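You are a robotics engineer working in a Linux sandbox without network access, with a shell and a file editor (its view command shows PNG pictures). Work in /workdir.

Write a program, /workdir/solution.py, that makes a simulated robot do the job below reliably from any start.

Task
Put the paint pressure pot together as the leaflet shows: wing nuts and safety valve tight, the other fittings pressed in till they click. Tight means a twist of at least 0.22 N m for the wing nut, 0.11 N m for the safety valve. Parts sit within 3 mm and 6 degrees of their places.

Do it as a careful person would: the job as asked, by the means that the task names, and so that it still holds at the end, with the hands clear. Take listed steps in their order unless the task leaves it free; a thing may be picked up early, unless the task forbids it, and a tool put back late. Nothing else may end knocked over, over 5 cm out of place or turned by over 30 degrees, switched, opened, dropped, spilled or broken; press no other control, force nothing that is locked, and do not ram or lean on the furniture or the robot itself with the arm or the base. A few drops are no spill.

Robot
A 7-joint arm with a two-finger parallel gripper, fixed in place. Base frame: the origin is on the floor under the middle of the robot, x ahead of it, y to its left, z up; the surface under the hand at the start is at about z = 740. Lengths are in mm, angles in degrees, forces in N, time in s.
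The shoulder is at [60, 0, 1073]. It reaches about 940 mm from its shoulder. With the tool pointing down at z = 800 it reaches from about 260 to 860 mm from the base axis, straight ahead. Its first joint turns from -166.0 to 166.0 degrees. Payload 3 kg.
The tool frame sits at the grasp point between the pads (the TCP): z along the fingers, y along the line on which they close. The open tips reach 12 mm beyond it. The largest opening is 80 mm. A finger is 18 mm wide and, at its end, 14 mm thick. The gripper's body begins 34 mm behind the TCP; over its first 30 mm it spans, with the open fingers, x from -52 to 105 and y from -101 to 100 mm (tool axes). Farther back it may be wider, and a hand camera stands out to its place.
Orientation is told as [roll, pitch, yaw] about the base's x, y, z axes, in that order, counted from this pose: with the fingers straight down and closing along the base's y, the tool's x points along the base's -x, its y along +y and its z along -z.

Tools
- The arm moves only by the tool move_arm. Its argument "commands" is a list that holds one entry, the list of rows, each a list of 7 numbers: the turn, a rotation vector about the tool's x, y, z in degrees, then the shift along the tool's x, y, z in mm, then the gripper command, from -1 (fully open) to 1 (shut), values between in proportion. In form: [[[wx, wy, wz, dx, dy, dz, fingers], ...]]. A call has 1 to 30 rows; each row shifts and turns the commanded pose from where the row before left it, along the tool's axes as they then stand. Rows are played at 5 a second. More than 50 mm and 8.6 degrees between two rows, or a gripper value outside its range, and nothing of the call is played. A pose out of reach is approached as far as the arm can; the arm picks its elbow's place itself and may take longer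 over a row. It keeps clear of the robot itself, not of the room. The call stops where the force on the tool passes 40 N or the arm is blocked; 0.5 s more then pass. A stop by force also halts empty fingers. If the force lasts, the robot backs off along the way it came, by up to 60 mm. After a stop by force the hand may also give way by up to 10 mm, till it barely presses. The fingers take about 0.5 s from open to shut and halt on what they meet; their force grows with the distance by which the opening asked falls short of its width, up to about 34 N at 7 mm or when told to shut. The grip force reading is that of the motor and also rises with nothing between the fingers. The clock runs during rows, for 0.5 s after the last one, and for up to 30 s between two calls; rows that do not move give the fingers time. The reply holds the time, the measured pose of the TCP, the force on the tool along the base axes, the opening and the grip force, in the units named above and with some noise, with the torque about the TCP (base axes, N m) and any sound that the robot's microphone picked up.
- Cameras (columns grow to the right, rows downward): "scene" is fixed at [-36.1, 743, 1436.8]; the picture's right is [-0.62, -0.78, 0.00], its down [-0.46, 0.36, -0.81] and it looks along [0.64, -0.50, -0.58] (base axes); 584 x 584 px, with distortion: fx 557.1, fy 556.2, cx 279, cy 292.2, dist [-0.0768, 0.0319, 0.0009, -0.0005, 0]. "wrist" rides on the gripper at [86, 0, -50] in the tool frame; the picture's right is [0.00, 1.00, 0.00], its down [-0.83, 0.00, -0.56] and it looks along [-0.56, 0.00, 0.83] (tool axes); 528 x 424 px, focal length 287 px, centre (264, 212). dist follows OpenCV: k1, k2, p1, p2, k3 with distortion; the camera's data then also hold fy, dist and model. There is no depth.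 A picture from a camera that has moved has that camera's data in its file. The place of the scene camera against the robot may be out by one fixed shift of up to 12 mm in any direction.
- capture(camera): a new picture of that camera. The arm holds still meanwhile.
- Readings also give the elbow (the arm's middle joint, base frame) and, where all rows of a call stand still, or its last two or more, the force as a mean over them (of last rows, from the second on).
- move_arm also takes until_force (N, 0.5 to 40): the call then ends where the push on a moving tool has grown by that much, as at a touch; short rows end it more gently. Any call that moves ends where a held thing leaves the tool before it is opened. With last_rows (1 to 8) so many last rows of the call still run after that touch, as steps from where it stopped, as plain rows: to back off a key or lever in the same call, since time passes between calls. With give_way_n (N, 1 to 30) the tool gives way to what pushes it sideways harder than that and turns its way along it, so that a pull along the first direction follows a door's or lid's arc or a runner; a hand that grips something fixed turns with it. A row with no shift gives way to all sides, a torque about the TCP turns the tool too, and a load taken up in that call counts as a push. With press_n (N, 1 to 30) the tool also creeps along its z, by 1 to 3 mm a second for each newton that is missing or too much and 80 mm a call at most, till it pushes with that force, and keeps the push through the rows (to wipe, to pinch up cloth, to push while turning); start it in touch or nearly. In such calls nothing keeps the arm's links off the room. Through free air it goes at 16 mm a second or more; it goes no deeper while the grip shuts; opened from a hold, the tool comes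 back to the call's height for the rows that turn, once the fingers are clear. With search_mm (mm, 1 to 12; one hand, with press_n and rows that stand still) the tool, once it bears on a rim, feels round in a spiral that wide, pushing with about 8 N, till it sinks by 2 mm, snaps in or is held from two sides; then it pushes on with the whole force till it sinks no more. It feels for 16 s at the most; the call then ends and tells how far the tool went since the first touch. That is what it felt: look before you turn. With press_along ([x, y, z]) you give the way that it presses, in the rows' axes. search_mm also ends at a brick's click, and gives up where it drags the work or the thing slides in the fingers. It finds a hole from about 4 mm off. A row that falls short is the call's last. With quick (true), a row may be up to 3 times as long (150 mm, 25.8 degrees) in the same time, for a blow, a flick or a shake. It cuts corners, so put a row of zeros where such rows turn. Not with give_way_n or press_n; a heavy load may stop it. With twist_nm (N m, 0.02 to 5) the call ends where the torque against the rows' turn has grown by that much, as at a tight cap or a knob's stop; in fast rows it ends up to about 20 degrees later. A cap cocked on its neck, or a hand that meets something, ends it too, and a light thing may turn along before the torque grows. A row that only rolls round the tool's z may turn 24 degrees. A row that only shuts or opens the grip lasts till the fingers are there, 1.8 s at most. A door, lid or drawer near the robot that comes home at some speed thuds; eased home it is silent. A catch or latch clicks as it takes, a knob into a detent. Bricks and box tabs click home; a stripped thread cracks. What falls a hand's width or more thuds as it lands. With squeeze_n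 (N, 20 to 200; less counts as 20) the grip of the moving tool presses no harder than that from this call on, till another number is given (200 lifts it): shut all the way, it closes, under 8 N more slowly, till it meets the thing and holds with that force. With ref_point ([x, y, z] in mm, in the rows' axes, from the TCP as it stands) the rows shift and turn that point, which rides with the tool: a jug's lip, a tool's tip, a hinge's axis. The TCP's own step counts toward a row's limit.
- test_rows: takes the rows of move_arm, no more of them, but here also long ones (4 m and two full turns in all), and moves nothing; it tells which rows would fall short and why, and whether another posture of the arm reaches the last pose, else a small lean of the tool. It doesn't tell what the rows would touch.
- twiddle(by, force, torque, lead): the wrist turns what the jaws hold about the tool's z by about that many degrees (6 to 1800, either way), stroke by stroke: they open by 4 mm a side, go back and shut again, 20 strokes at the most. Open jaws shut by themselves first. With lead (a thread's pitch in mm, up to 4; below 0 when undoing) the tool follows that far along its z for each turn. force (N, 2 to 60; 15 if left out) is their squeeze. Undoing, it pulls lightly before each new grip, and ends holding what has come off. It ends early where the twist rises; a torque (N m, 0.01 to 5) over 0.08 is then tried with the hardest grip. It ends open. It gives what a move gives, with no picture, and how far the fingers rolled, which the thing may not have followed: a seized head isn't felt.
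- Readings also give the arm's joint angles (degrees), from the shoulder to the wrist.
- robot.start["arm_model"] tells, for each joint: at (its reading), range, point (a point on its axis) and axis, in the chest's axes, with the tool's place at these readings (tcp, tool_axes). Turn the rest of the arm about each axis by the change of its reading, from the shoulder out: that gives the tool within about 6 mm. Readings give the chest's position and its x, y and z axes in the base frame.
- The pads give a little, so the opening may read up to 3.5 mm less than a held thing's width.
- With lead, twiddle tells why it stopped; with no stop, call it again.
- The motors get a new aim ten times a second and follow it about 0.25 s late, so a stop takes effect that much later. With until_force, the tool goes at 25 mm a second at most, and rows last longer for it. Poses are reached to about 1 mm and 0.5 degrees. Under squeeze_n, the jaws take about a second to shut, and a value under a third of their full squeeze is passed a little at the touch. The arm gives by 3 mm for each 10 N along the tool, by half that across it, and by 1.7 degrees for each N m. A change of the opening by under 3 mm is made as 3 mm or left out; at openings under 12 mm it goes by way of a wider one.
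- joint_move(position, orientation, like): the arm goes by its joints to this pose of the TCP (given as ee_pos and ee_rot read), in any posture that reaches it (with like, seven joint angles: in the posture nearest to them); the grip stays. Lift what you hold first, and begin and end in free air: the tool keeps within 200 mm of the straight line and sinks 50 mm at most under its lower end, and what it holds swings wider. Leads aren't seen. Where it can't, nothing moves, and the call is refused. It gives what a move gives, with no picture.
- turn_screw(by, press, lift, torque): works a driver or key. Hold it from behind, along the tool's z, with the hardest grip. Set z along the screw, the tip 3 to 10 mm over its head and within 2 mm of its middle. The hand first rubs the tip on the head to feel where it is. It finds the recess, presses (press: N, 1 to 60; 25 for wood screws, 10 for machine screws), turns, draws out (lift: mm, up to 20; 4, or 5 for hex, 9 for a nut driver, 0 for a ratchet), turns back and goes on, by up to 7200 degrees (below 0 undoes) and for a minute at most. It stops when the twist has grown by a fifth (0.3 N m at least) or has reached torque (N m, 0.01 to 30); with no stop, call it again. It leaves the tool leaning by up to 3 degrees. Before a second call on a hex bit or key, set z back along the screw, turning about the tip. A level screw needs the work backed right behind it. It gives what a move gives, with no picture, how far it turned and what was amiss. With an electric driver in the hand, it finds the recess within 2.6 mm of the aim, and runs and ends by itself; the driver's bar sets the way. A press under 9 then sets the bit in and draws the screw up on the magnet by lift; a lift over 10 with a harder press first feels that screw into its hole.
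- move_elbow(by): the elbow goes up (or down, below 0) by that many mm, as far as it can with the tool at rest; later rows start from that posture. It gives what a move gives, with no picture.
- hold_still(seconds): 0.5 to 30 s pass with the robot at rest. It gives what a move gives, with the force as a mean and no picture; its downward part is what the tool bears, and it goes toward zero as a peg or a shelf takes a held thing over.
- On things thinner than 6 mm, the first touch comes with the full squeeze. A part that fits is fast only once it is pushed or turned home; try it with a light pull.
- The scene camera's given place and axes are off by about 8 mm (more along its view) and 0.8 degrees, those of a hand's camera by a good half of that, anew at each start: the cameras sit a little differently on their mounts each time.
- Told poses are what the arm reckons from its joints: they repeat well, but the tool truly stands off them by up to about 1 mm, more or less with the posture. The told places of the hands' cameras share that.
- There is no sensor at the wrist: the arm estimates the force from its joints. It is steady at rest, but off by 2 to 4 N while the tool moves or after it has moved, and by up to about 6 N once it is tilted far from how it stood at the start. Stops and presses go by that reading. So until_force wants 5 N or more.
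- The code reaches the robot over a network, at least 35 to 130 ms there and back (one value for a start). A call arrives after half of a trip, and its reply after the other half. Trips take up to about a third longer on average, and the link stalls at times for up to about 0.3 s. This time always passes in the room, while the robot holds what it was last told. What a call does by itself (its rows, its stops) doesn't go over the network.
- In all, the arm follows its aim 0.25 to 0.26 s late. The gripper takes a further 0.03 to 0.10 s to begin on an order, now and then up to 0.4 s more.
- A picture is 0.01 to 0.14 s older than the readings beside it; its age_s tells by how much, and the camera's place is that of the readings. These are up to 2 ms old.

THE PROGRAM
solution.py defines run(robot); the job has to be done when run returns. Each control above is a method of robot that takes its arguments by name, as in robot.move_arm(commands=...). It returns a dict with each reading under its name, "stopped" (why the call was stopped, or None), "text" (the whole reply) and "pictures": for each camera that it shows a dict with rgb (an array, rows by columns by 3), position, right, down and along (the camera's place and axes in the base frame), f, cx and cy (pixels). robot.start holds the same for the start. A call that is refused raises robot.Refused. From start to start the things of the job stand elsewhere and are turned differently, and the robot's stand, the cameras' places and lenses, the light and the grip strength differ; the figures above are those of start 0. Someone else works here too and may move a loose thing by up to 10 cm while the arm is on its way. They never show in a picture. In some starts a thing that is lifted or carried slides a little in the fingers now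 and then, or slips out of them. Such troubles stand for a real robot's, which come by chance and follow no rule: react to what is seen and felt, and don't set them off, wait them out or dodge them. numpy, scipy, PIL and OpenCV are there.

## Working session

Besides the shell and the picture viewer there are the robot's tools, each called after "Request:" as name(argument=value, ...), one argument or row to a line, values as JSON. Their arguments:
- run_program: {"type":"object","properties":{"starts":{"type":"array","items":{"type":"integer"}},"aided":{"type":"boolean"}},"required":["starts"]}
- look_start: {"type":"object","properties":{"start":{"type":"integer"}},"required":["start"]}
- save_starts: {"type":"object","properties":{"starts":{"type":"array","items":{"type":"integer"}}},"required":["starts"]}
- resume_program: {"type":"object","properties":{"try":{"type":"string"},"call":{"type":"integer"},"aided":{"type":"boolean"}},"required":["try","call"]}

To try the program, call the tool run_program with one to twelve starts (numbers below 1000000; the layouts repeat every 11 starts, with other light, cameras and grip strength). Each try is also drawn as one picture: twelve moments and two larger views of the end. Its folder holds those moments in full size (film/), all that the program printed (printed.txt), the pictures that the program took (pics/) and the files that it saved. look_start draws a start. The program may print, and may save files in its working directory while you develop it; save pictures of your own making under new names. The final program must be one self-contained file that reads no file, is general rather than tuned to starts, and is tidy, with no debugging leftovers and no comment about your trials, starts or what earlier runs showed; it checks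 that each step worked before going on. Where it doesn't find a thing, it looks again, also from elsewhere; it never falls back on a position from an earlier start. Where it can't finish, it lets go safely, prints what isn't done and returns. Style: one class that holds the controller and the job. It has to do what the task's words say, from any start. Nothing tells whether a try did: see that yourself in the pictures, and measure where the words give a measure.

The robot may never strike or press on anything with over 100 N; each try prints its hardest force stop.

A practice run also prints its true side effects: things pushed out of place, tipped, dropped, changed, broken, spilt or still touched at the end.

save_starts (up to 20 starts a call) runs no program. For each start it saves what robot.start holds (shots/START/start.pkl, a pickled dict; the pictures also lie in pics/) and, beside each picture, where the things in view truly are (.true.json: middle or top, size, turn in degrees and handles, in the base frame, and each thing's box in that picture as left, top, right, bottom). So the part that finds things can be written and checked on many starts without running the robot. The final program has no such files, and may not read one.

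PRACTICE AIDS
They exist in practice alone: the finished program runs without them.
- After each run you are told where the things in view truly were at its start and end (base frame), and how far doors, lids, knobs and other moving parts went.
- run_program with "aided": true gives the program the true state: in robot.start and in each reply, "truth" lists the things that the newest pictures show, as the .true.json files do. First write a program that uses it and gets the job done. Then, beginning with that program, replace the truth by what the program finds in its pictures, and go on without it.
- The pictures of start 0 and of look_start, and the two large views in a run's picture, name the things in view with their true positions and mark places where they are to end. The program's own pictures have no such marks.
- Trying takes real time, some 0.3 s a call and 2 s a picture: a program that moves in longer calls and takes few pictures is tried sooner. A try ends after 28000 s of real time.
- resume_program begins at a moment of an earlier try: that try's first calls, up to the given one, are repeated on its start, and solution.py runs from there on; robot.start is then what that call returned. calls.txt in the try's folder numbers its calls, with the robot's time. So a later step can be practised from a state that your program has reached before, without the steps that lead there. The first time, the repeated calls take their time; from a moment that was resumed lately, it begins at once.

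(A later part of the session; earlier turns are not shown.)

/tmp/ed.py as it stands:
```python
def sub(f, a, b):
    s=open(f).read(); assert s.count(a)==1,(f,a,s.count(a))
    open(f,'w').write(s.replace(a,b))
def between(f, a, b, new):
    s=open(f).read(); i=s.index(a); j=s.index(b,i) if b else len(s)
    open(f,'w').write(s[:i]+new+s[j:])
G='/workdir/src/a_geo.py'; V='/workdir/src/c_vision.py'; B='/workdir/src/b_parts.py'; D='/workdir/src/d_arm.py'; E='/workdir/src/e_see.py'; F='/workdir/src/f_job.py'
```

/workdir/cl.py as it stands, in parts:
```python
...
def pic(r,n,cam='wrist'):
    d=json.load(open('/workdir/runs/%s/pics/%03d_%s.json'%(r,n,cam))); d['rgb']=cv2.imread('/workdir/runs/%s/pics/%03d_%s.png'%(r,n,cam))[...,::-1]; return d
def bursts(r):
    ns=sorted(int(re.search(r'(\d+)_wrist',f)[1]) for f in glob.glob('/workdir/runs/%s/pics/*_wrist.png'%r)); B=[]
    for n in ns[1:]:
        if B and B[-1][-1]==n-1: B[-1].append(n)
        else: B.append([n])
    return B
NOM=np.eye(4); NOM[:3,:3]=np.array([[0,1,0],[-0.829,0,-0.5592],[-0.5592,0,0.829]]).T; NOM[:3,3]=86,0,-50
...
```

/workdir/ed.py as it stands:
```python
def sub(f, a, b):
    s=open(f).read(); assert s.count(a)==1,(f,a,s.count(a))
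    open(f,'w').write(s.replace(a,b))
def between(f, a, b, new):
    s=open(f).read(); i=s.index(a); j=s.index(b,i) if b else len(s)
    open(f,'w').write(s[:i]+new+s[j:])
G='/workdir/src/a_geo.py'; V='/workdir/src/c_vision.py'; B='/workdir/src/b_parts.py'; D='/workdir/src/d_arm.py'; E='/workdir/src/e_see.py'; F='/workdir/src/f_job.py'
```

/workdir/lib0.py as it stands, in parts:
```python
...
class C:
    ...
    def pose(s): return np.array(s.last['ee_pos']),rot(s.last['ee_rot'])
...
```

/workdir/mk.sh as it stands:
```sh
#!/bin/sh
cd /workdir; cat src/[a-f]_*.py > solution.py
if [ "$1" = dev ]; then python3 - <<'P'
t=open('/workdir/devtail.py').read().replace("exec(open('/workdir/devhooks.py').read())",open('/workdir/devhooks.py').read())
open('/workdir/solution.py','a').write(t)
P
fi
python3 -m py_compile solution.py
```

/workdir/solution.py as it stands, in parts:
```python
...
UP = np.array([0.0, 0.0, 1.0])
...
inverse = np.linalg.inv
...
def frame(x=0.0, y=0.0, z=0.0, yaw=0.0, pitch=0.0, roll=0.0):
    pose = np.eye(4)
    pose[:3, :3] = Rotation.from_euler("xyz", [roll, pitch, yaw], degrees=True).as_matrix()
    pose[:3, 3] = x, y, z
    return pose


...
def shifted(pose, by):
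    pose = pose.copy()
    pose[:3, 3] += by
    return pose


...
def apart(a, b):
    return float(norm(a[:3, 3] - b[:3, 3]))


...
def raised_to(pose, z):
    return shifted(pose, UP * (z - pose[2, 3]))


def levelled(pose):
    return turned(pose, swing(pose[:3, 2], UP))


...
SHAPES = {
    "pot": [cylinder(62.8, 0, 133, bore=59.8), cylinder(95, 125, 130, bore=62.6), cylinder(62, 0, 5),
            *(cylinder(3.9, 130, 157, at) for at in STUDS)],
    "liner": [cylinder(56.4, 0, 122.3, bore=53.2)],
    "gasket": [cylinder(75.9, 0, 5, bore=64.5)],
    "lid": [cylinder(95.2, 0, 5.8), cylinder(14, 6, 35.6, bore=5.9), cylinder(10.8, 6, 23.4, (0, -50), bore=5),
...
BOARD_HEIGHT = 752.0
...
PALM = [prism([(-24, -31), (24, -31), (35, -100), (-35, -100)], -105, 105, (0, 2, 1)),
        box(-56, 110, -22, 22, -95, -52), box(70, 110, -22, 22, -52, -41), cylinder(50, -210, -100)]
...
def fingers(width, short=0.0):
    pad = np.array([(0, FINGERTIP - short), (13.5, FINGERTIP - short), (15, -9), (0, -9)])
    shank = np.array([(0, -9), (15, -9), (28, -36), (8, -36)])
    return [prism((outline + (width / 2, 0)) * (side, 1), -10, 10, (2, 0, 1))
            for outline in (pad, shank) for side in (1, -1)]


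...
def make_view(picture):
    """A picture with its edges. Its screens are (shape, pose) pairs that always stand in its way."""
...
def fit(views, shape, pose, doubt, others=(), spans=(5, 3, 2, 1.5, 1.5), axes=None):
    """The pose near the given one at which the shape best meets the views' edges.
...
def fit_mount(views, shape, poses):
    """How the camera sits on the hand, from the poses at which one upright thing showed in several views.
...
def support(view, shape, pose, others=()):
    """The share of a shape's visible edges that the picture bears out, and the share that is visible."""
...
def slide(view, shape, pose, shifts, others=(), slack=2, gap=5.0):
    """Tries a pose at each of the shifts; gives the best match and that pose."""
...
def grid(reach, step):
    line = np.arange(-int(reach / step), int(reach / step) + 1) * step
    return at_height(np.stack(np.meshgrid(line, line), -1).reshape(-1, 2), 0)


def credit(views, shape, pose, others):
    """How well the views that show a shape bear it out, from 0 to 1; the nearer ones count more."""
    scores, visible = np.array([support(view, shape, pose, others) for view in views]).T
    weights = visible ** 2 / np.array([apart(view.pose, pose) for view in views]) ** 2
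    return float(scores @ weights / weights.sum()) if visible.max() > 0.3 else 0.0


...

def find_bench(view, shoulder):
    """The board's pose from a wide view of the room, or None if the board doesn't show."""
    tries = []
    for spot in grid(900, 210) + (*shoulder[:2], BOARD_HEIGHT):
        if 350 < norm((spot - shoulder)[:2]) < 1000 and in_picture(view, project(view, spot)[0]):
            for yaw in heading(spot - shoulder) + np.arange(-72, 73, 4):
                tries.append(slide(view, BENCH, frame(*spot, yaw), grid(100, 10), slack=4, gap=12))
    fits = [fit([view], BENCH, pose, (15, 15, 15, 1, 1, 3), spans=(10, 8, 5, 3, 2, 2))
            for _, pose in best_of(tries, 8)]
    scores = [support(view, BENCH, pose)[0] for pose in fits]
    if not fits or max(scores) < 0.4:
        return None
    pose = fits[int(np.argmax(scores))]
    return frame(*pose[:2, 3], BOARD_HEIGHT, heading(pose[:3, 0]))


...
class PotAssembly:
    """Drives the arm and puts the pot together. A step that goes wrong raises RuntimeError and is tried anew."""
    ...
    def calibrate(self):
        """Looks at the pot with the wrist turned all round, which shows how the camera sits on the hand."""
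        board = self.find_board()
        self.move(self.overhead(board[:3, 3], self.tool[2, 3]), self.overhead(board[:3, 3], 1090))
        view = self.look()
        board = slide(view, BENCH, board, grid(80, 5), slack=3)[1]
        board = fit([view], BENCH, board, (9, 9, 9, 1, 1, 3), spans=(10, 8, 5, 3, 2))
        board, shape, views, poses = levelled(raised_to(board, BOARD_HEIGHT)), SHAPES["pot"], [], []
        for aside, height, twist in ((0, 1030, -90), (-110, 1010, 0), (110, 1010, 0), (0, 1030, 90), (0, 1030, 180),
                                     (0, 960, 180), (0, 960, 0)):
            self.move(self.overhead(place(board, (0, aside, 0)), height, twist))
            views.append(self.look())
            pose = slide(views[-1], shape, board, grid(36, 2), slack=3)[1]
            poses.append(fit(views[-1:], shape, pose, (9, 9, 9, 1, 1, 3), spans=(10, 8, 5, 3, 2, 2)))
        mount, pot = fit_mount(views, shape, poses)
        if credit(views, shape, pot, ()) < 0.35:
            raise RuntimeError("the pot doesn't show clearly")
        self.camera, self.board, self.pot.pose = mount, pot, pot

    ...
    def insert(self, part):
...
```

View /tmp/m.png

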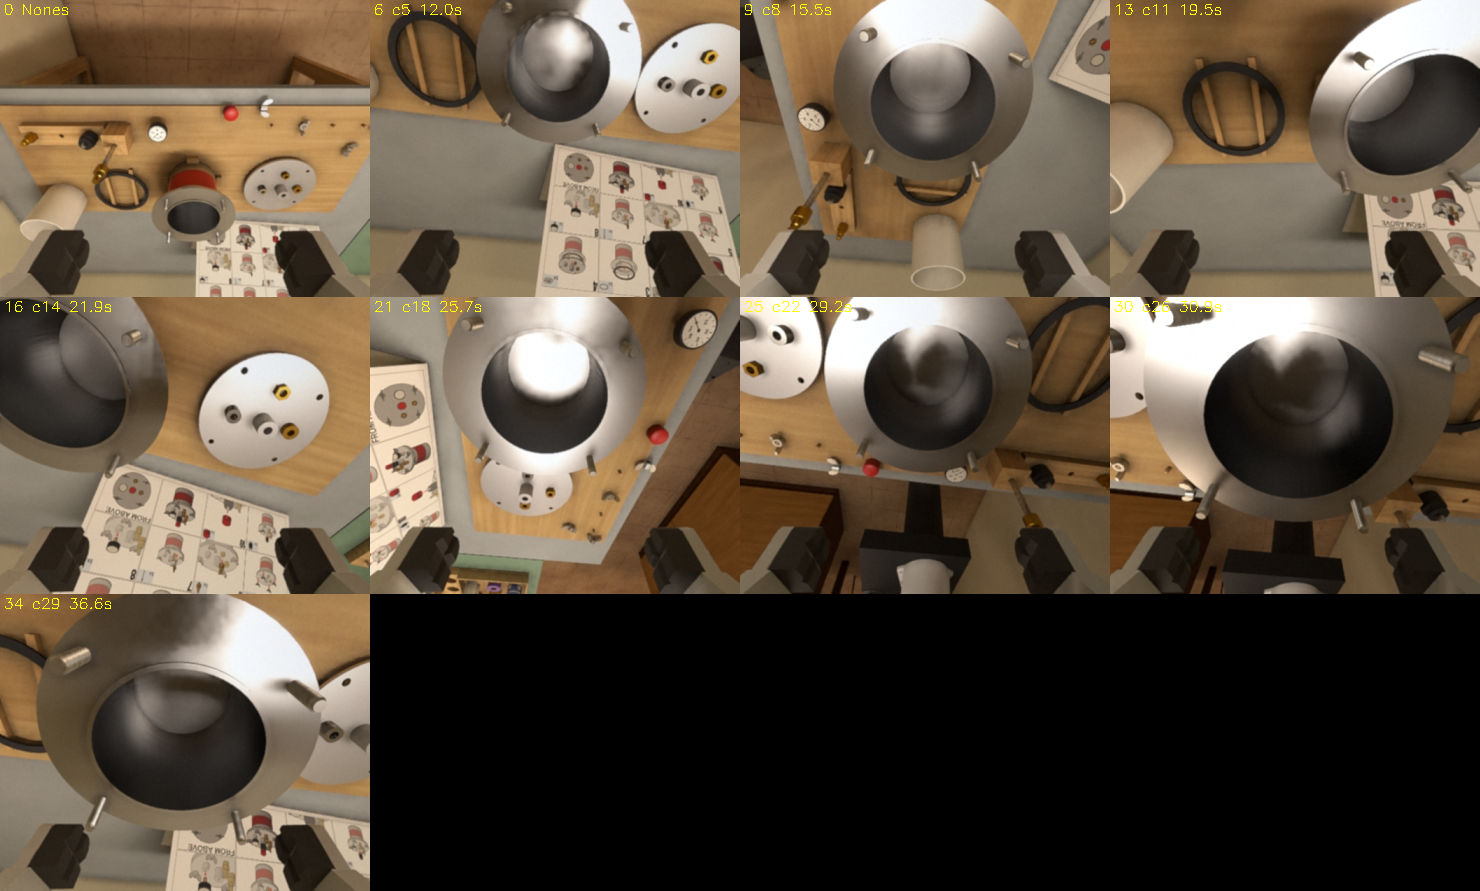

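View /workdir/runs/055_start195/film.png

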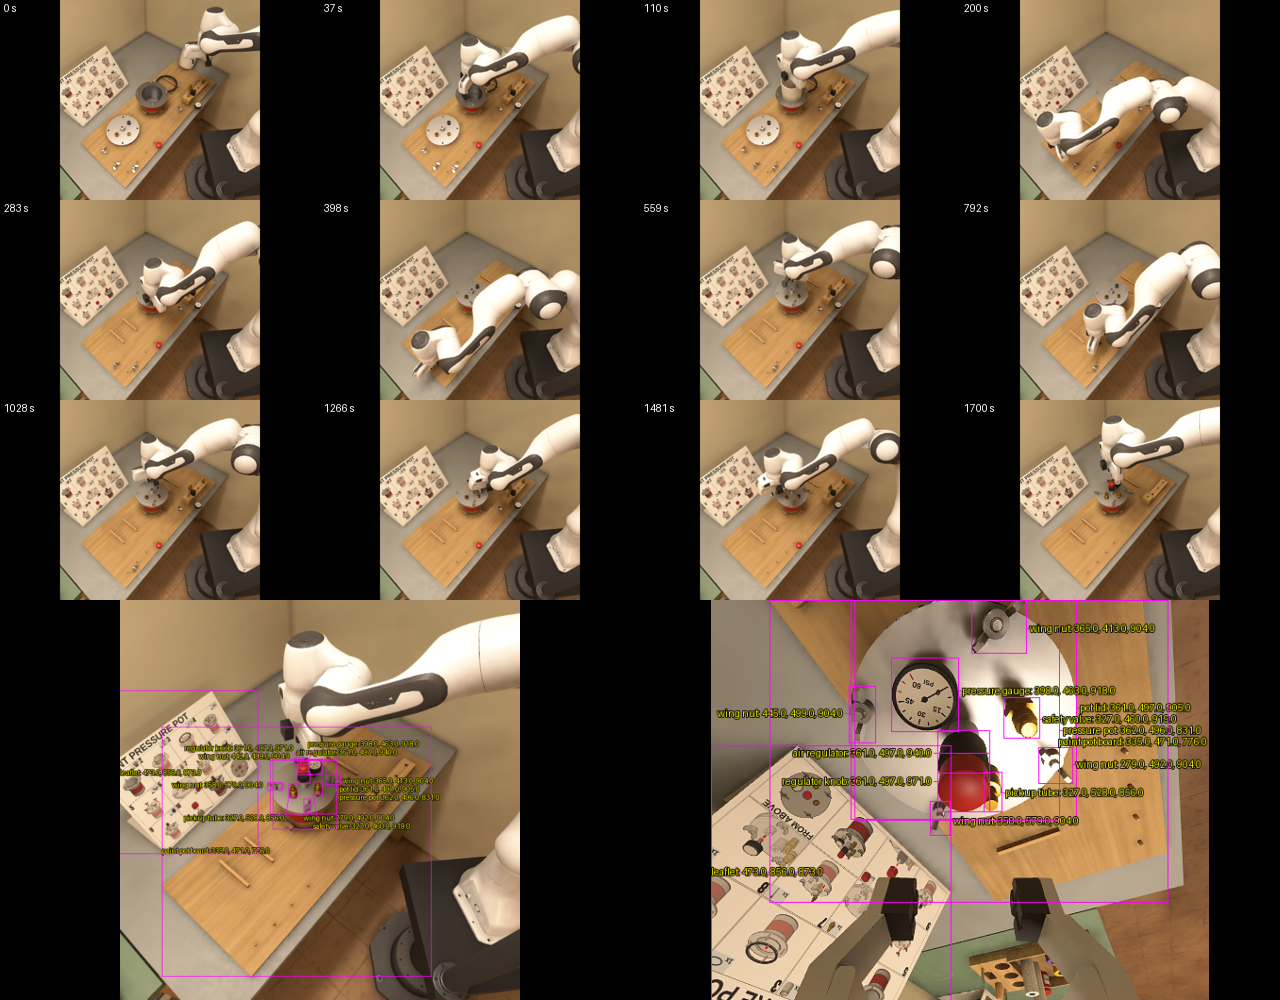

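```bash
cd /workdir && cp -r src src_c13 && python3 - <<'EOF'
exec(open('/workdir/ed.py').read())
sub(V,'''def find_bench(view, shoulder):''','''def find_pot(view, board):
    """The pose at which the pot shows to a camera whose place, above all along its view, is only roughly known."""
    shape = SHAPES["pot"]
    starts = (slide(view, shape, shifted(board, UP * rise), grid(44, 2), slack=3)[1] for rise in range(-24, 25, 8))
    poses = [fit([view], shape, pose, (9, 9, 9, 1, 1, 3), spans=(10, 8, 5, 3, 2, 2)) for pose in starts]
    return max(poses, key=lambda pose: support(view, shape, pose)[0])


def find_bench(view, shoulder):''')
sub(E,'''        board, shape, views, poses = levelled(raised_to(board, BOARD_HEIGHT)), SHAPES["pot"], [], []
''','''        board, shape, views = levelled(raised_to(board, BOARD_HEIGHT)), SHAPES["pot"], []
''')
sub(E,'''            pose = slide(views[-1], shape, board, grid(36, 2), slack=3)[1]
            poses.append(fit(views[-1:], shape, pose, (9, 9, 9, 1, 1, 3), spans=(10, 8, 5, 3, 2, 2)))
        mount, pot = fit_mount(views, shape, poses)
''','''        mount, pot = fit_mount(views, shape, [find_pot(view, board) for view in views])
''')
EOF
./mk.sh; time python3 t64.py 055_start193; cat dv.py | head -12
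cat > t65.py <<'EOF'
# old against new calibration on the saved pictures of clean runs; optional extra error of the told mount
import os; os.environ['OMP_NUM_THREADS']=os.environ['OPENBLAS_NUM_THREADS']='1'
import sys,importlib.util; sys.path.insert(0,'/workdir')
from cl import pic,bursts,NOM,np,cv2,glob
cv2.setNumThreads(1)
def load(f):
    sp=importlib.util.spec_from_file_location('S',f); S=importlib.util.module_from_spec(sp); sp.loader.exec_module(S); return S
OLD,NEW=load('/workdir/sol_v4.py'),load('/workdir/solution.py')
def cal(S,r,b,off=np.eye(4)):
    s=S.PotAssembly.__new__(S.PotAssembly); s.shoulder=np.array([60.,0,1073]); s.board=None; s.pot=S.Record(kind='pot',pose=None); s.tool=np.eye(4); s.tool[2,3]=1100
    B=iter(bursts(r)); got=[]
    def look():
        P=[pic(r,k) for k in next(B)]; v=S.make_view({**P[-1],'rgb':np.mean([p['rgb'] for p in P],0)})
        v.tool=v.pose@S.inverse(NOM); v.pose=v.tool@NOM@off; v.screens=[(S.fingers(79),v.tool),(S.PALM[:1],v.tool)]; got.append(v); return v
    s.look=look; s.move=lambda *a,**k:None; s.find_board=lambda:b
    try: s.calibrate()
    except RuntimeError: return None
    return s.camera,s.board,S.credit(got[1:],S.SHAPES['pot'],s.board,())
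k=int(sys.argv[1]); runs=[os.path.basename(d) for p in ('055','052','048') for d in sorted(glob.glob('/workdir/runs/%s_*'%p))][k::2]
rng=np.random.default_rng(k)
for r in runs:
    b=NEW.find_bench(NEW.make_view(pic(r,1,'scene')),np.array([60.,0,1073]))
    if b is None: print(r,'no board'); continue
    o,n=cal(OLD,r,b),cal(NEW,r,b)
    if n is None: print(r,'NEW FAILS'); continue
    want=NEW.frame(*rng.normal(0,4,2),rng.choice([-17,17]),*rng.normal(0,.5,3)); off=NEW.inverse(NOM)@n[0]@want
    p=cal(NEW,r,b,off)
    d=lambda x:'FAIL' if x is None else 'd %.2f/%.2f c %.2f'%(NEW.apart(x[0],n[0]),NEW.apart(x[1],n[1]),x[2])
    print(r,(NEW.inverse(NOM)@n[0])[:3,3].round(1),'c %.2f'%n[2],'| old',d(o),'| off by',want[:3,3].round(),d(p),flush=True)
EOF
(timeout 300 python3 t65.py 0 > /tmp/c0.txt 2>&1 & timeout 300 python3 t65.py 1 > /tmp/c1.txt 2>&1; wait); cat /tmp/c0.txt /tmp/c1.txt
```

```text
board (array([721.1,  92.5, 752. ]), -0.31293266519669627)
  view faint 0.17 [704.1 105.  764.7] yaw 0.2 tilt 0.2 [0.57 0.96]
  view faint 0.18 [697.   97.7 765.2] yaw 0.2 tilt 0.6 [0.64 0.76]
  view faint 0.18 [698.1  94.3 763.4] yaw 0.2 tilt 0.3 [0.68 0.59]
  view faint 0.25 [705.3  88.4 764.6] yaw 0.1 tilt 0.6 [0.53 0.94]
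  view faint 0.23 [714.   97.5 764.9] yaw 0.3 tilt 0.5 [0.51 0.93]
  view faint 0.20 [712.   97.9 765. ] yaw 1.6 tilt 1.7 [0.31 0.88]
  view faint 0.19 [696.9  95.7 764.7] yaw 0.3 tilt 0.6 [0.63 0.93]
mount [ 78.3   1.9 -37. ] pot [705.2  96.6 752. ] 0.032218300298495685 credit 0.55 [0.56, 0.63, 0.66, 0.52, 0.51, 0.48, 0.62]
"""dev helpers on top of the src parts"""
import glob,pickle,sys,json
for f in sorted(glob.glob('/workdir/src/[a-c]_*.py')): exec(compile(open(f).read(),f,'exec'))
np.set_printoptions(precision=2,suppress=True,linewidth=170)
D0=np.array([3.37,-2.42,-4.42,-0.05,0.27,-0.21])
def mount(d): return shifted(turned(np.eye(4),d[3:]),d[:3])
def pk(f,d=D0):
    p=pickle.load(open(f,'rb')); v=make_view(p); v.pose=v.told@mount(d); v.name=f.split('/')[-1]
    v.tool=np.eye(4); v.tool[:3,3],v.tool[:3,:3]=p['pose']; v.opening=p.get('opening',80); v.truth=p.get('truth'); return v
def overlay(v,things,sc=2,crop=None,flip=True):
    im=cv2.resize((255*(v.rgb[...,::-1]/255.)**.7).astype(np.uint8),None,fx=sc,fy=sc,interpolation=cv2.INTER_CUBIC)
    for i,(sh,T) in enumerate(things):
055_start185 [-2.6 -3.5 -8.3] c 0.62 | old d 0.00/0.00 c 0.62 | off by [  1.  -1. -17.] d 0.01/0.00 c 0.62
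055_start187 [-3.2  3.6 -2.2] c 0.60 | old d 0.00/0.00 c 0.60 | off by [  5.   4. -17.] d 0.00/0.00 c 0.60
055_start189 [ 2.3 -2.2 -6.2] c 0.70 | old d 0.00/0.00 c 0.70 | off by [ 0. -9. 17.] d 0.00/0.00 c 0.70
055_start191 [ 0.5 -1.5  0.7] c 0.62 | old d 0.00/0.00 c 0.62 | off by [ -1.   2. -17.] d 0.00/0.00 c 0.62
055_start193 [ 1.9 -0.9 15.1] c 0.55 | old FAIL | off by [ -3.   1. -17.] d 0.00/0.00 c 0.55
055_start195 [ -2.1   0.1 -11. ] c 0.66 | old d 0.00/0.00 c 0.67 | off by [-2.  1. 17.] d 0.00/0.00 c 0.66
052_start175 [ 3.9  2.2 -7. ] c 0.59 | old d 0.00/0.00 c 0.59 | off by [  2.   1. -17.] d 0.01/0.00 c 0.59
052_start177 [ 0.9  4.1 -8.3] c 0.55 | old d 0.03/0.00 c 0.55 | off by [  6.  -5. -17.] d 0.02/0.00 c 0.55
052_start179 [-4.  -0.6  2.2] c 0.65 | old d 0.00/0.00 c 0.65 | off by [  1.  -1. -17.] d 0.01/0.00 c 0.65
052_start181 [ 1.5 -4.7 -4.6] c 0.70 | old d 0.00/0.00 c 0.70 | off by [  1.  -5. -17.] d 0.00/0.00 c 0.69
052_start183 [-5.   3.3  3.9] c 0.68 | old d 0.00/0.00 c 0.68 | off by [ 2.  2. 17.] d 0.02/0.00 c 0.68
048_start132 [-1.2  2.7 -4.2] c 0.71 | old d 0.00/0.00 c 0.71 | off by [-5.  7. 17.] d 0.00/0.00 c 0.71
048_start134 [1.7 4.8 0.7] c 0.62 | old d 0.00/0.00 c 0.62 | off by [  6.   5. -17.] d 0.00/0.00 c 0.62
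048_start136 [ 3.9 -1.6 -2.3] c 0.59 | old d 0.00/0.00 c 0.59 | off by [  4.  -2. -17.] d 0.12/0.01 c 0.59
048_start138 [-1.7 -3.   4.6] c 0.65 | old d 0.00/0.00 c 0.65 | off by [  4.   0. -17.] d 0.00/0.00 c 0.65
048_start140 [-0.8  1.7  8.7] c 0.63 | old d 0.00/0.00 c 0.63 | off by [ -4.  -5. -17.] d 0.00/0.00 c 0.63
048_start142 [-0.7  0.5 -0.5] c 0.57 | old d 0.00/0.00 c 0.57 | off by [-3.  7. 17.] d 0.02/0.00 c 0.57
055_start186 [ 0.1 -0.9  6.4] c 0.57 | old d 0.01/0.00 c 0.57 | off by [  1.   3. -17.] d 0.01/0.00 c 0.57
055_start188 [  1.1  -0.5 -15.2] c 0.65 | old d 0.01/0.00 c 0.65 | off by [ -2.   2. -17.] d 0.01/0.00 c 0.65
055_start190 [  1.1   0.4 -11.6] c 0.59 | old d 0.12/0.01 c 0.59 | off by [  2.  -3. -17.] d 0.03/0.00 c 0.59
055_start192 [ 5.5  0.5 -2.3] c 0.58 | old d 0.00/0.00 c 0.58 | off by [-1. -3. 17.] d 0.01/0.00 c 0.58
055_start194 [1.1 1.9 2. ] c 0.61 | old d 0.00/0.00 c 0.61 | off by [ 5.  4. 17.] d 0.01/0.00 c 0.61
052_start174 [-2.3  5.1 -1.5] c 0.62 | old d 0.00/0.00 c 0.62 | off by [ 1.  1. 17.] d 0.00/0.00 c 0.62
052_start176 [-2.2  4.3 -1.8] c 0.66 | old d 0.00/0.00 c 0.66 | off by [  8.   3. -17.] d 0.00/0.00 c 0.66
052_start178 [-1.2  2.6  2. ] c 0.68 | old d 0.00/0.00 c 0.68 | off by [  0.  -5. -17.] d 0.00/0.00 c 0.68
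052_start180 [ 2.  -6.5  4.9] c 0.58 | old d 0.02/0.00 c 0.58 | off by [-0.  0. 17.] d 0.01/0.00 c 0.58
052_start182 [4.2 0.4 2.4] c 0.62 | old d 0.00/0.00 c 0.62 | off by [ 1. -3. 17.] d 0.01/0.00 c 0.62
052_start184 [-2.7  0.5 -2.8] c 0.67 | old d 0.00/0.00 c 0.67 | off by [-4.  4. 17.] d 0.00/0.00 c 0.67
048_start133 [-6.4 -4.1  0.4] c 0.66 | old d 0.00/0.00 c 0.66 | off by [ 1. -4. 17.] d 0.00/0.00 c 0.66
048_start135 [ 0.6  6.7 -3. ] c 0.64 | old d 0.00/0.00 c 0.64 | off by [ 1.  3. 17.] d 0.00/0.00 c 0.64
048_start137 [-0.9 -0.7  8. ] c 0.66 | old d 0.00/0.00 c 0.66 | off by [-3.  3. 17.] d 0.00/0.00 c 0.66
048_start139 [-0.  -5.5  6.3] c 0.69 | old d 0.00/0.00 c 0.69 | off by [ -6.  -0. -17.] d 0.00/0.00 c 0.69
048_start141 [ 0.9  1.9 -4.7] c 0.67 | old d 0.00/0.00 c 0.67 | off by [-5.  4. 17.] d 0.00/0.00 c 0.67
real	0m15.760s
user	0m15.800s
sys	0m0.144s
```

```bash
cd /workdir && ./mk.sh && grep -n -i -E "truth|debug|pickle|open\(|devhook" solution.py; echo "long lines: $(awk 'length>120' solution.py | wc -l)"; cp solution.py sol_v5.py; diff sol_v4.py sol_v5.py
```

```text
long lines: 0
693a694,701
> def find_pot(view, board):
>     """The pose at which the pot shows to a camera whose place, above all along its view, is only roughly known."""
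>     shape = SHAPES["pot"]
>     starts = (slide(view, shape, shifted(board, UP * rise), grid(44, 2), slack=3)[1] for rise in range(-24, 25, 8))
>     poses = [fit([view], shape, pose, (9, 9, 9, 1, 1, 3), spans=(10, 8, 5, 3, 2, 2)) for pose in starts]
>     return max(poses, key=lambda pose: support(view, shape, pose)[0])
> 
> 
930c938
<         board, shape, views, poses = levelled(raised_to(board, BOARD_HEIGHT)), SHAPES["pot"], [], []
---
>         board, shape, views = levelled(raised_to(board, BOARD_HEIGHT)), SHAPES["pot"], []
935,937c943
<             pose = slide(views[-1], shape, board, grid(36, 2), slack=3)[1]
<             poses.append(fit(views[-1:], shape, pose, (9, 9, 9, 1, 1, 3), spans=(10, 8, 5, 3, 2, 2)))
<         mount, pot = fit_mount(views, shape, poses)
---
>         mount, pot = fit_mount(views, shape, [find_pot(view, board) for view in views])
```

Request:
run_program(
  starts=[193,196,197,198,199,200,201,202,203,204,205,206],
  aided=false,
)

```text
start 193: the program ran to its end; ended at 1108 s after 564 calls; force stops 1, the hardest at 40 N; side effects: none; picture: runs/056_start193/film.png
truly, at the start (base frame, mm): pot liner middle [782.0, -279.0, 813.0], turned -11.0 degrees; lid gasket middle [746.0, -105.0, 766.0], turned -90.0 degrees; pot lid middle [721.0, 335.0, 782.0], turned -90.0 degrees; wing nut middle [600.0, 478.0, 760.0], turned 160.0 degrees; wing nut middle [528.0, 516.0, 760.0], turned -10.0 degrees; wing nut middle [536.0, 345.0, 763.0], turned 0.0 degrees; wing nut middle [492.0, 249.0, 760.0], turned 179.0 degrees; pickup tube middle [556.0, -75.0, 837.0], turned -90.0 degrees; air regulator middle [556.0, -140.0, 789.0], turned -90.0 degrees; regulator knob middle [503.0, 175.0, 763.0], turned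 -88.0 degrees; pressure gauge middle [538.0, 16.0, 773.0], turned 91.0 degrees; safety valve middle [556.0, -275.0, 785.0], turned -90.0 degrees; pressure pot middle [706.0, 95.0, 831.0], turned -90.0 degrees
truly, at the end (base frame, mm): pot lid middle [706.0, 95.0, 905.0], turned -90.0 degrees; wing nut middle [646.0, 37.0, 904.0], turned 18.0 degrees; wing nut middle [764.0, 36.0, 904.0], turned 21.0 degrees; wing nut middle [648.0, 154.0, 904.0], turned 16.0 degrees; wing nut middle [765.0, 153.0, 904.0], turned 15.0 degrees; pickup tube middle [706.0, 141.0, 856.0], turned -50.0 degrees; air regulator middle [706.0, 95.0, 940.0], turned -100.0 degrees; regulator knob middle [706.0, 95.0, 971.0], turned -98.0 degrees; pressure gauge middle [706.0, 45.0, 918.0], turned 90.0 degrees; safety valve middle [656.0, 95.0, 919.0], turned -40.0 degrees; pressure pot middle [706.0, 95.0, 831.0], turned -91.0 degrees; paint pot board middle [671.0, 95.0, 776.0], turned -90.0 degrees; leaflet middle [1006.0, 317.0, 873.0], turned -95.0 degrees
The pot is put together.

start 196: the program ran to its end; ended at 1290 s after 596 calls; force stops 0; side effects: none; picture: runs/056_start196/film.png
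truly, at the start (base frame, mm): pot liner middle [686.0, -330.0, 809.0], turned -133.0 degrees; lid gasket middle [696.0, -55.0, 766.0], turned -90.0 degrees; pot lid middle [671.0, 385.0, 782.0], turned -90.0 degrees; wing nut middle [532.0, 417.0, 760.0], turned -100.0 degrees; wing nut middle [546.0, 540.0, 760.0], turned -171.0 degrees; wing nut middle [471.0, 552.0, 760.0], turned -3.0 degrees; wing nut middle [456.0, 293.0, 760.0], turned 86.0 degrees; pickup tube middle [506.0, -25.0, 837.0], turned -90.0 degrees; air regulator middle [506.0, -90.0, 789.0], turned -90.0 degrees; regulator knob middle [533.0, 277.0, 763.0], turned -84.0 degrees; pressure gauge middle [428.0, -38.0, 761.0], turned -65.0 degrees; safety valve middle [506.0, -225.0, 785.0], turned -90.0 degrees
truly, at the end (base frame, mm): pot lid middle [657.0, 145.0, 905.0], turned -90.0 degrees; wing nut middle [715.0, 87.0, 904.0], turned 19.0 degrees; wing nut middle [715.0, 204.0, 904.0], turned 20.0 degrees; wing nut middle [597.0, 87.0, 904.0], turned -158.0 degrees; wing nut middle [598.0, 205.0, 904.0], turned 24.0 degrees; pickup tube middle [657.0, 191.0, 856.0], turned -60.0 degrees; air regulator middle [657.0, 145.0, 940.0], turned -90.0 degrees; regulator knob middle [657.0, 145.0, 971.0], turned -13.0 degrees; pressure gauge middle [657.0, 95.0, 918.0], turned -25.0 degrees; safety valve middle [607.0, 145.0, 919.0], turned -65.0 degrees; pressure pot middle [656.0, 146.0, 831.0], turned -90.0 degrees; paint pot board middle [621.0, 145.0, 776.0], turned -90.0 degrees
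Trouble: the nut slipped out of the fingers
The pot is put together.

start 197: the program ran to its end; ended at 1235 s after 581 calls; force stops 0; side effects: none; picture: runs/056_start197/film.png
truly, at the start (base frame, mm): pot liner middle [816.0, -305.0, 813.0], turned -109.0 degrees; lid gasket middle [846.0, -105.0, 766.0], turned -90.0 degrees; pot lid middle [821.0, 335.0, 782.0], turned -90.0 degrees; wing nut middle [665.0, 397.0, 760.0], turned 174.0 degrees; wing nut middle [704.0, 457.0, 760.0], turned -3.0 degrees; wing nut middle [635.0, 507.0, 760.0], turned 128.0 degrees; wing nut middle [652.0, 207.0, 760.0], turned 170.0 degrees; pickup tube middle [656.0, -75.0, 837.0], turned -90.0 degrees; air regulator middle [656.0, -140.0, 789.0], turned -90.0 degrees; regulator knob middle [631.0, 61.0, 763.0], turned -24.0 degrees; pressure gauge middle [654.0, -331.0, 773.0], turned -60.0 degrees; safety valve middle [656.0, -275.0, 785.0], turned -90.0 degrees; pressure pot middle [806.0, 95.0, 831.0], turned -90.0 degrees
truly, at the end (base frame, mm): pot lid middle [807.0, 96.0, 905.0], turned -90.0 degrees; wing nut middle [865.0, 153.0, 904.0], turned 16.0 degrees; wing nut middle [748.0, 154.0, 904.0], turned -165.0 degrees; wing nut middle [865.0, 36.0, 904.0], turned 5.0 degrees; wing nut middle [748.0, 36.0, 904.0], turned 23.0 degrees; pickup tube middle [807.0, 142.0, 856.0], turned -50.0 degrees; air regulator middle [807.0, 96.0, 940.0], turned -100.0 degrees; regulator knob middle [807.0, 96.0, 971.0], turned -13.0 degrees; pressure gauge middle [807.0, 46.0, 918.0], turned -30.0 degrees; safety valve middle [757.0, 95.0, 919.0], turned 20.0 degrees; pressure pot middle [806.0, 95.0, 831.0], turned -90.0 degrees; paint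 pot board middle [771.0, 95.0, 776.0], turned -90.0 degrees; leaflet middle [1123.0, 255.0, 873.0], turned -93.0 degrees
Trouble: the nut slipped out of the fingers
The pot is put together.

start 198: the program ran to its end; ended at 1256 s after 686 calls; force stops 0; side effects: none; picture: runs/056_start198/film.png
truly, at the start (base frame, mm): pot liner middle [776.0, -227.0, 813.0], turned 46.0 degrees; lid gasket middle [746.0, -55.0, 766.0], turned -90.0 degrees; pot lid middle [721.0, 385.0, 782.0], turned -90.0 degrees; wing nut middle [496.0, 532.0, 760.0], turned -108.0 degrees; wing nut middle [507.0, 453.0, 760.0], turned -92.0 degrees; wing nut middle [572.0, 449.0, 760.0], turned 73.0 degrees; wing nut middle [483.0, 608.0, 748.0], turned 17.0 degrees; pickup tube middle [556.0, -25.0, 837.0], turned -90.0 degrees; air regulator middle [556.0, -90.0, 789.0], turned -90.0 degrees; regulator knob middle [635.0, -45.0, 763.0], turned 84.0 degrees; pressure gauge middle [493.0, -212.0, 773.0], turned -177.0 degrees; safety valve middle [556.0, -225.0, 785.0], turned -90.0 degrees; pressure pot middle [706.0, 145.0, 831.0], turned -90.0 degrees; paint pot board middle [671.0, 145.0, 776.0], turned -90.0 degrees
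truly, at the end (base frame, mm): pot lid middle [706.0, 144.0, 905.0], turned -91.0 degrees; wing nut middle [765.0, 202.0, 904.0], turned -163.0 degrees; wing nut middle [764.0, 85.0, 904.0], turned 28.0 degrees; wing nut middle [648.0, 204.0, 904.0], turned 17.0 degrees; wing nut middle [646.0, 87.0, 904.0], turned 17.0 degrees; pickup tube middle [707.0, 190.0, 856.0], turned -38.0 degrees; air regulator middle [706.0, 144.0, 940.0], turned -101.0 degrees; regulator knob middle [706.0, 144.0, 971.0], turned 114.0 degrees; pressure gauge middle [705.0, 94.0, 918.0], turned -138.0 degrees; safety valve middle [656.0, 145.0, 919.0], turned -41.0 degrees; pressure pot middle [706.0, 145.0, 831.0], turned -91.0 degrees; paint pot board middle [671.0, 145.0, 776.0], turned -90.0 degrees
Trouble: the nut slipped out of the fingers
Trouble: the nut slipped out of the fingers
The pot is put together.

start 199: the program ran to its end; ended at 1126 s after 624 calls; force stops 0; side effects: none; picture: runs/056_start199/film.png
truly, at the start (base frame, mm): pot liner middle [704.0, -323.0, 813.0], turned -51.0 degrees; lid gasket middle [746.0, -105.0, 766.0], turned -90.0 degrees; pot lid middle [721.0, 335.0, 782.0], turned -90.0 degrees; wing nut middle [637.0, 459.0, 760.0], turned 15.0 degrees; wing nut middle [587.0, 400.0, 760.0], turned 95.0 degrees; wing nut middle [576.0, 355.0, 760.0], turned 10.0 degrees; wing nut middle [545.0, 167.0, 760.0], turned -14.0 degrees; pickup tube middle [556.0, -75.0, 837.0], turned -90.0 degrees; air regulator middle [556.0, -140.0, 789.0], turned -90.0 degrees; regulator knob middle [477.0, 59.0, 758.0], turned -180.0 degrees; pressure gauge middle [497.0, -148.0, 773.0], turned 61.0 degrees; safety valve middle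 [556.0, -275.0, 785.0], turned -90.0 degrees
truly, at the end (base frame, mm): pot lid middle [707.0, 95.0, 905.0], turned -90.0 degrees; wing nut middle [648.0, 154.0, 904.0], turned 174.0 degrees; wing nut middle [765.0, 36.0, 904.0], turned 13.0 degrees; wing nut middle [647.0, 37.0, 904.0], turned 20.0 degrees; wing nut middle [766.0, 153.0, 904.0], turned 27.0 degrees; pickup tube middle [707.0, 141.0, 856.0], turned -50.0 degrees; air regulator middle [707.0, 95.0, 940.0], turned -100.0 degrees; regulator knob middle [707.0, 95.0, 971.0], turned -153.0 degrees; pressure gauge middle [707.0, 45.0, 918.0], turned 79.0 degrees; safety valve middle [657.0, 96.0, 919.0], turned -40.0 degrees; pressure pot middle [707.0, 95.0, 831.0], turned -90.0 degrees; paint pot board middle [671.0, 95.0, 776.0], turned -90.0 degrees
The pot is put together.

start 200: the program ran to its end; ended at 1143 s after 549 calls; force stops 0; side effects: none; picture: runs/056_start200/film.png
truly, at the start (base frame, mm): pot liner middle [778.0, -345.0, 813.0], turned -49.0 degrees; lid gasket middle [796.0, -155.0, 766.0], turned -90.0 degrees; pot lid middle [771.0, 285.0, 782.0], turned -90.0 degrees; wing nut middle [547.0, 423.0, 760.0], turned -126.0 degrees; wing nut middle [558.0, 339.0, 760.0], turned 68.0 degrees; wing nut middle [633.0, 383.0, 760.0], turned 101.0 degrees; wing nut middle [536.0, 503.0, 750.0], turned 115.0 degrees; pickup tube middle [606.0, -125.0, 837.0], turned -90.0 degrees; air regulator middle [606.0, -190.0, 789.0], turned -90.0 degrees; regulator knob middle [543.0, 151.0, 763.0], turned 174.0 degrees; pressure gauge middle [573.0, -64.0, 773.0], turned -153.0 degrees; safety valve middle [606.0, -325.0, 785.0], turned -90.0 degrees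; pressure pot middle [756.0, 45.0, 831.0], turned -90.0 degrees
truly, at the end (base frame, mm): pot lid middle [756.0, 46.0, 905.0], turned -91.0 degrees; wing nut middle [814.0, -14.0, 904.0], turned 5.0 degrees; wing nut middle [697.0, -13.0, 904.0], turned -171.0 degrees; wing nut middle [698.0, 105.0, 904.0], turned 8.0 degrees; wing nut middle [816.0, 103.0, 904.0], turned 13.0 degrees; pickup tube middle [757.0, 92.0, 856.0], turned -33.0 degrees; air regulator middle [756.0, 46.0, 940.0], turned -101.0 degrees; regulator knob middle [756.0, 46.0, 971.0], turned 163.0 degrees; pressure gauge middle [755.0, -4.0, 918.0], turned 177.0 degrees; safety valve middle [706.0, 47.0, 919.0], turned -41.0 degrees; pressure pot middle [756.0, 45.0, 831.0], turned -91.0 degrees; paint pot board middle [721.0, 45.0, 776.0], turned -90.0 degrees
The pot is put together.

start 201: the program ran to its end; ended at 1159 s after 638 calls; force stops 0; side effects: none; picture: runs/056_start201/film.png
truly, at the start (base frame, mm): pot liner middle [783.0, -254.0, 813.0], turned 149.0 degrees; lid gasket middle [746.0, -55.0, 766.0], turned -90.0 degrees; pot lid middle [721.0, 385.0, 782.0], turned -90.0 degrees; wing nut middle [538.0, 501.0, 760.0], turned -105.0 degrees; wing nut middle [596.0, 537.0, 760.0], turned 95.0 degrees; wing nut middle [575.0, 414.0, 760.0], turned 118.0 degrees; wing nut middle [500.0, 251.0, 760.0], turned 16.0 degrees; pickup tube middle [556.0, -25.0, 837.0], turned -90.0 degrees; air regulator middle [556.0, -90.0, 789.0], turned -90.0 degrees; regulator knob middle [565.0, 357.0, 763.0], turned -62.0 degrees; pressure gauge middle [483.0, -171.0, 761.0], turned -109.0 degrees; safety valve middle [556.0, -225.0, 785.0],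 turned -90.0 degrees
truly, at the end (base frame, mm): pot lid middle [706.0, 145.0, 905.0], turned -90.0 degrees; wing nut middle [765.0, 203.0, 904.0], turned 24.0 degrees; wing nut middle [764.0, 86.0, 904.0], turned 31.0 degrees; wing nut middle [647.0, 86.0, 904.0], turned 25.0 degrees; wing nut middle [648.0, 203.0, 904.0], turned 13.0 degrees; pickup tube middle [706.0, 191.0, 856.0], turned -40.0 degrees; air regulator middle [706.0, 145.0, 940.0], turned -90.0 degrees; regulator knob middle [706.0, 145.0, 971.0], turned -87.0 degrees; pressure gauge middle [706.0, 95.0, 918.0], turned -89.0 degrees; safety valve middle [656.0, 145.0, 919.0], turned -41.0 degrees; pressure pot middle [706.0, 145.0, 831.0], turned -90.0 degrees; paint pot board middle [671.0, 145.0, 776.0], turned -90.0 degrees; leaflet middle [1032.0, 339.0, 873.0], turned -91.0 degrees
The pot is put together.

start 202: the program ran to its end; ended at 1175 s after 624 calls; force stops 0; side effects: none; picture: runs/056_start202/film.png
truly, at the start (base frame, mm): pot liner middle [849.0, -303.0, 813.0], turned 78.0 degrees; lid gasket middle [796.0, -55.0, 766.0], turned -90.0 degrees; pot lid middle [771.0, 385.0, 782.0], turned -90.0 degrees; wing nut middle [646.0, 534.0, 760.0], turned -61.0 degrees; wing nut middle [555.0, 485.0, 760.0], turned -165.0 degrees; wing nut middle [628.0, 438.0, 760.0], turned 35.0 degrees; wing nut middle [568.0, 75.0, 760.0], turned -84.0 degrees; pickup tube middle [606.0, -25.0, 837.0], turned -90.0 degrees; air regulator middle [606.0, -90.0, 789.0], turned -90.0 degrees; regulator knob middle [546.0, 345.0, 763.0], turned 51.0 degrees; pressure gauge middle [696.0, -264.0, 773.0], turned 148.0 degrees; safety valve middle [606.0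, -225.0, 785.0], turned -90.0 degrees; pressure pot middle [756.0, 145.0, 831.0], turned -90.0 degrees; paint pot board middle [721.0, 145.0, 776.0], turned -90.0 degrees
truly, at the end (base frame, mm): pot lid middle [756.0, 144.0, 905.0], turned -91.0 degrees; wing nut middle [814.0, 85.0, 904.0], turned -159.0 degrees; wing nut middle [697.0, 87.0, 904.0], turned 15.0 degrees; wing nut middle [699.0, 204.0, 904.0], turned 20.0 degrees; wing nut middle [816.0, 202.0, 904.0], turned -156.0 degrees; pickup tube middle [757.0, 190.0, 856.0], turned -41.0 degrees; air regulator middle [756.0, 144.0, 940.0], turned -91.0 degrees; regulator knob middle [756.0, 144.0, 971.0], turned 21.0 degrees; pressure gauge middle [756.0, 94.0, 918.0], turned 168.0 degrees; safety valve middle [706.0, 145.0, 919.0], turned -42.0 degrees; pressure pot middle [756.0, 144.0, 831.0], turned -91.0 degrees; paint pot board middle [721.0, 145.0, 776.0], turned -90.0 degrees
The pot is put together.

start 203: the program ran to its end; ended at 1544 s after 673 calls; force stops 0; side effects: none; picture: runs/056_start203/film.png
truly, at the start (base frame, mm): pot liner middle [796.0, 401.0, 813.0], turned -52.0 degrees; lid gasket middle [602.0, 453.0, 766.0], turned -45.0 degrees; pot lid middle [273.0, 747.0, 782.0], turned -45.0 degrees; wing nut middle [100.0, 796.0, 760.0], turned -106.0 degrees; wing nut middle [69.0, 714.0, 760.0], turned 62.0 degrees; wing nut middle [113.0, 622.0, 760.0], turned -43.0 degrees; wing nut middle [272.0, 445.0, 760.0], turned -6.0 degrees; pickup tube middle [446.0, 340.0, 837.0], turned -45.0 degrees; air regulator middle [492.0, 294.0, 789.0], turned -45.0 degrees; regulator knob middle [467.0, 238.0, 763.0], turned 122.0 degrees; pressure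 gauge middle [692.0, 176.0, 761.0], turned -128.0 degrees; safety valve middle [588.0, 199.0, 785.0], turned -45.0 degrees
truly, at the end (base frame, mm): pot lid middle [433.0, 567.0, 905.0], turned -46.0 degrees; wing nut middle [433.0, 649.0, 904.0], turned 55.0 degrees; wing nut middle [350.0, 567.0, 904.0], turned 60.0 degrees; wing nut middle [432.0, 483.0, 904.0], turned 61.0 degrees; wing nut middle [516.0, 566.0, 904.0], turned 69.0 degrees; pickup tube middle [401.0, 600.0, 856.0], turned 14.0 degrees; air regulator middle [433.0, 567.0, 940.0], turned -56.0 degrees; regulator knob middle [433.0, 567.0, 971.0], turned 167.0 degrees; pressure gauge middle [468.0, 531.0, 918.0], turned -93.0 degrees; safety valve middle [397.0, 532.0, 919.0], turned 3.0 degrees; pressure pot middle [433.0, 566.0, 831.0], turned -45.0 degrees; paint pot board middle [407.0, 542.0, 776.0], turned -45.0 degrees; leaflet middle [562.0, 906.0, 873.0], turned -45.0 degrees
Trouble: the nut slipped out of the fingers
Trouble: the nut slipped out of the fingers
Trouble: the nut slipped out of the fingers
The pot is put together.

start 204: the program ran to its end; ended at 1132 s after 576 calls; force stops 0; side effects: none; picture: runs/056_start204/film.png
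truly, at the start (base frame, mm): pot liner middle [782.0, -279.0, 813.0], turned -11.0 degrees; lid gasket middle [746.0, -105.0, 766.0], turned -90.0 degrees; pot lid middle [721.0, 335.0, 782.0], turned -90.0 degrees; wing nut middle [600.0, 478.0, 760.0], turned 160.0 degrees; wing nut middle [529.0, 516.0, 760.0], turned -10.0 degrees; wing nut middle [536.0, 345.0, 763.0], turned 0.0 degrees; wing nut middle [492.0, 249.0, 760.0], turned 179.0 degrees; pickup tube middle [556.0, -75.0, 837.0], turned -90.0 degrees; air regulator middle [556.0, -140.0, 789.0], turned -90.0 degrees; regulator knob middle [503.0, 175.0, 763.0], turned -88.0 degrees; pressure gauge middle [538.0, 16.0, 773.0], turned 90.0 degrees; safety valve middle [556.0, -275.0, 785.0], turned -90.0 degrees
truly, at the end (base frame, mm): pot lid middle [707.0, 94.0, 905.0], turned -92.0 degrees; wing nut middle [647.0, 38.0, 904.0], turned 19.0 degrees; wing nut middle [764.0, 35.0, 904.0], turned 23.0 degrees; wing nut middle [649.0, 155.0, 904.0], turned 9.0 degrees; wing nut middle [766.0, 152.0, 904.0], turned -162.0 degrees; pickup tube middle [708.0, 140.0, 856.0], turned -52.0 degrees; air regulator middle [707.0, 94.0, 940.0], turned -102.0 degrees; regulator knob middle [707.0, 94.0, 971.0], turned -100.0 degrees; pressure gauge middle [705.0, 44.0, 918.0], turned 99.0 degrees; safety valve middle [657.0, 96.0, 919.0], turned -43.0 degrees; pressure pot middle [707.0, 95.0, 831.0], turned -91.0 degrees; paint pot board middle [671.0, 95.0, 776.0], turned -90.0 degrees; leaflet middle [1006.0, 316.0, 873.0], turned -95.0 degrees
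The pot is put together.

start 205: the program ran to its end; ended at 1218 s after 589 calls; force stops 1, the hardest at 40 N; side effects: none; picture: runs/056_start205/film.png
truly, at the start (base frame, mm): pot liner middle [760.0, -343.0, 813.0], turned 28.0 degrees; lid gasket middle [696.0, -105.0, 766.0], turned -90.0 degrees; pot lid middle [671.0, 335.0, 782.0], turned -90.0 degrees; wing nut middle [464.0, 465.0, 760.0], turned -76.0 degrees; wing nut middle [578.0, 503.0, 760.0], turned -94.0 degrees; wing nut middle [539.0, 481.0, 760.0], turned 99.0 degrees; wing nut middle [432.0, 54.0, 749.0], turned 103.0 degrees; pickup tube middle [506.0, -75.0, 837.0], turned -90.0 degrees; air regulator middle [506.0, -140.0, 789.0], turned -90.0 degrees; regulator knob middle [522.0, 243.0, 763.0], turned -98.0 degrees; pressure gauge middle [572.0, -79.0, 773.0], turned -167.0 degrees; safety valve middle [506.0, -275.0, 785.0], turned -90.0 degrees; pressure pot middle [656.0, 95.0, 831.0], turned -90.0 degrees; paint pot board middle [621.0, 95.0, 776.0], turned -90.0 degrees
truly, at the end (base frame, mm): pot lid middle [657.0, 95.0, 905.0], turned -90.0 degrees; wing nut middle [598.0, 155.0, 904.0], turned -158.0 degrees; wing nut middle [715.0, 36.0, 904.0], turned 21.0 degrees; wing nut middle [597.0, 37.0, 904.0], turned -168.0 degrees; wing nut middle [716.0, 154.0, 904.0], turned -149.0 degrees; pickup tube middle [657.0, 141.0, 856.0], turned -50.0 degrees; air regulator middle [657.0, 95.0, 940.0], turned -99.0 degrees; regulator knob middle [657.0, 95.0, 971.0], turned -137.0 degrees; pressure gauge middle [657.0, 45.0, 918.0], turned -147.0 degrees; safety valve middle [607.0, 95.0, 919.0], turned -40.0 degrees; pressure pot middle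 [656.0, 95.0, 831.0], turned -91.0 degrees; paint pot board middle [621.0, 95.0, 776.0], turned -90.0 degrees
Trouble: the nut slipped out of the fingers
Trouble: the nut slipped out of the fingers
The pot is put together.

start 206: the program ran to its end; ended at 1364 s after 707 calls; force stops 0; side effects: none; picture: runs/056_start206/film.png
truly, at the start (base frame, mm): pot liner middle [728.0, 199.0, 810.0], turned 2.0 degrees; lid gasket middle [531.0, 383.0, 766.0], turned -45.0 degrees; pot lid middle [202.0, 676.0, 782.0], turned -45.0 degrees; wing nut middle [90.0, 778.0, 760.0], turned 18.0 degrees; wing nut middle [-20.0, 613.0, 760.0], turned -31.0 degrees; wing nut middle [1.0, 710.0, 760.0], turned -39.0 degrees; wing nut middle [319.0, 324.0, 760.0], turned 171.0 degrees; pickup tube middle [375.0, 269.0, 837.0], turned -45.0 degrees; air regulator middle [421.0, 223.0, 789.0], turned -45.0 degrees; regulator knob middle [94.0, 479.0, 763.0], turned 165.0 degrees; pressure gauge middle [330.0, 208.0, 761.0], turned -38.0 degrees; safety valve middle [517.0, 128.0, 785.0], turned -45.0 degrees; pressure pot middle [361.0, 496.0, 831.0], turned -45.0 degrees; paint pot board middle [337.0, 471.0, 776.0], turned -45.0 degrees
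truly, at the end (base frame, mm): pot lid middle [362.0, 495.0, 905.0], turned -46.0 degrees; wing nut middle [361.0, 412.0, 904.0], turned 37.0 degrees; wing nut middle [445.0, 494.0, 904.0], turned -99.0 degrees; wing nut middle [279.0, 497.0, 904.0], turned -112.0 degrees; wing nut middle [363.0, 578.0, 904.0], turned 67.0 degrees; pickup tube middle [330.0, 528.0, 856.0], turned -27.0 degrees; air regulator middle [362.0, 495.0, 940.0], turned -46.0 degrees; regulator knob middle [362.0, 495.0, 971.0], turned 179.0 degrees; pressure gauge middle [396.0, 459.0, 918.0], turned -4.0 degrees; safety valve middle [326.0, 460.0, 919.0], turned 3.0 degrees; pressure pot middle [362.0, 495.0, 831.0], turned -46.0 degrees; paint pot board middle [337.0, 471.0, 776.0], turned -45.0 degrees; leaflet middle [473.0, 856.0, 873.0], turned -41.0 degrees
Trouble: the nut slipped out of the fingers
Trouble: the nut slipped out of the fingers
Trouble: the nut slipped out of the fingers
The pot is put together.
```

```bash
cd /workdir && cmp solution.py sol_v5.py && cmp solution.py runs/056_start206/solution.py && echo same && python3 - <<'EOF'
import cv2,glob,numpy as np
ims=[]
for d in sorted(glob.glob('runs/056_start*')):
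    im=cv2.imread(d+'/film.png')[600:1000,711:1209]; im=cv2.resize(im,None,fx=.8,fy=.8,interpolation=cv2.INTER_AREA)
    cv2.putText(im,d[-3:],(4,310),0,.8,(255,255,255),2); ims.append(im)
cv2.imwrite('/tmp/m.png',np.vstack([np.hstack(ims[i:i+4]) for i in (0,4,8)]))
EOF
grep -c slipped runs/056_*/printed.txt
```

```text
same
runs/056_start193/printed.txt:0
runs/056_start196/printed.txt:1
runs/056_start197/printed.txt:1
runs/056_start198/printed.txt:2
runs/056_start199/printed.txt:0
runs/056_start200/printed.txt:0
runs/056_start201/printed.txt:0
runs/056_start202/printed.txt:0
runs/056_start203/printed.txt:3
runs/056_start204/printed.txt:0
runs/056_start205/printed.txt:2
runs/056_start206/printed.txt:3
```

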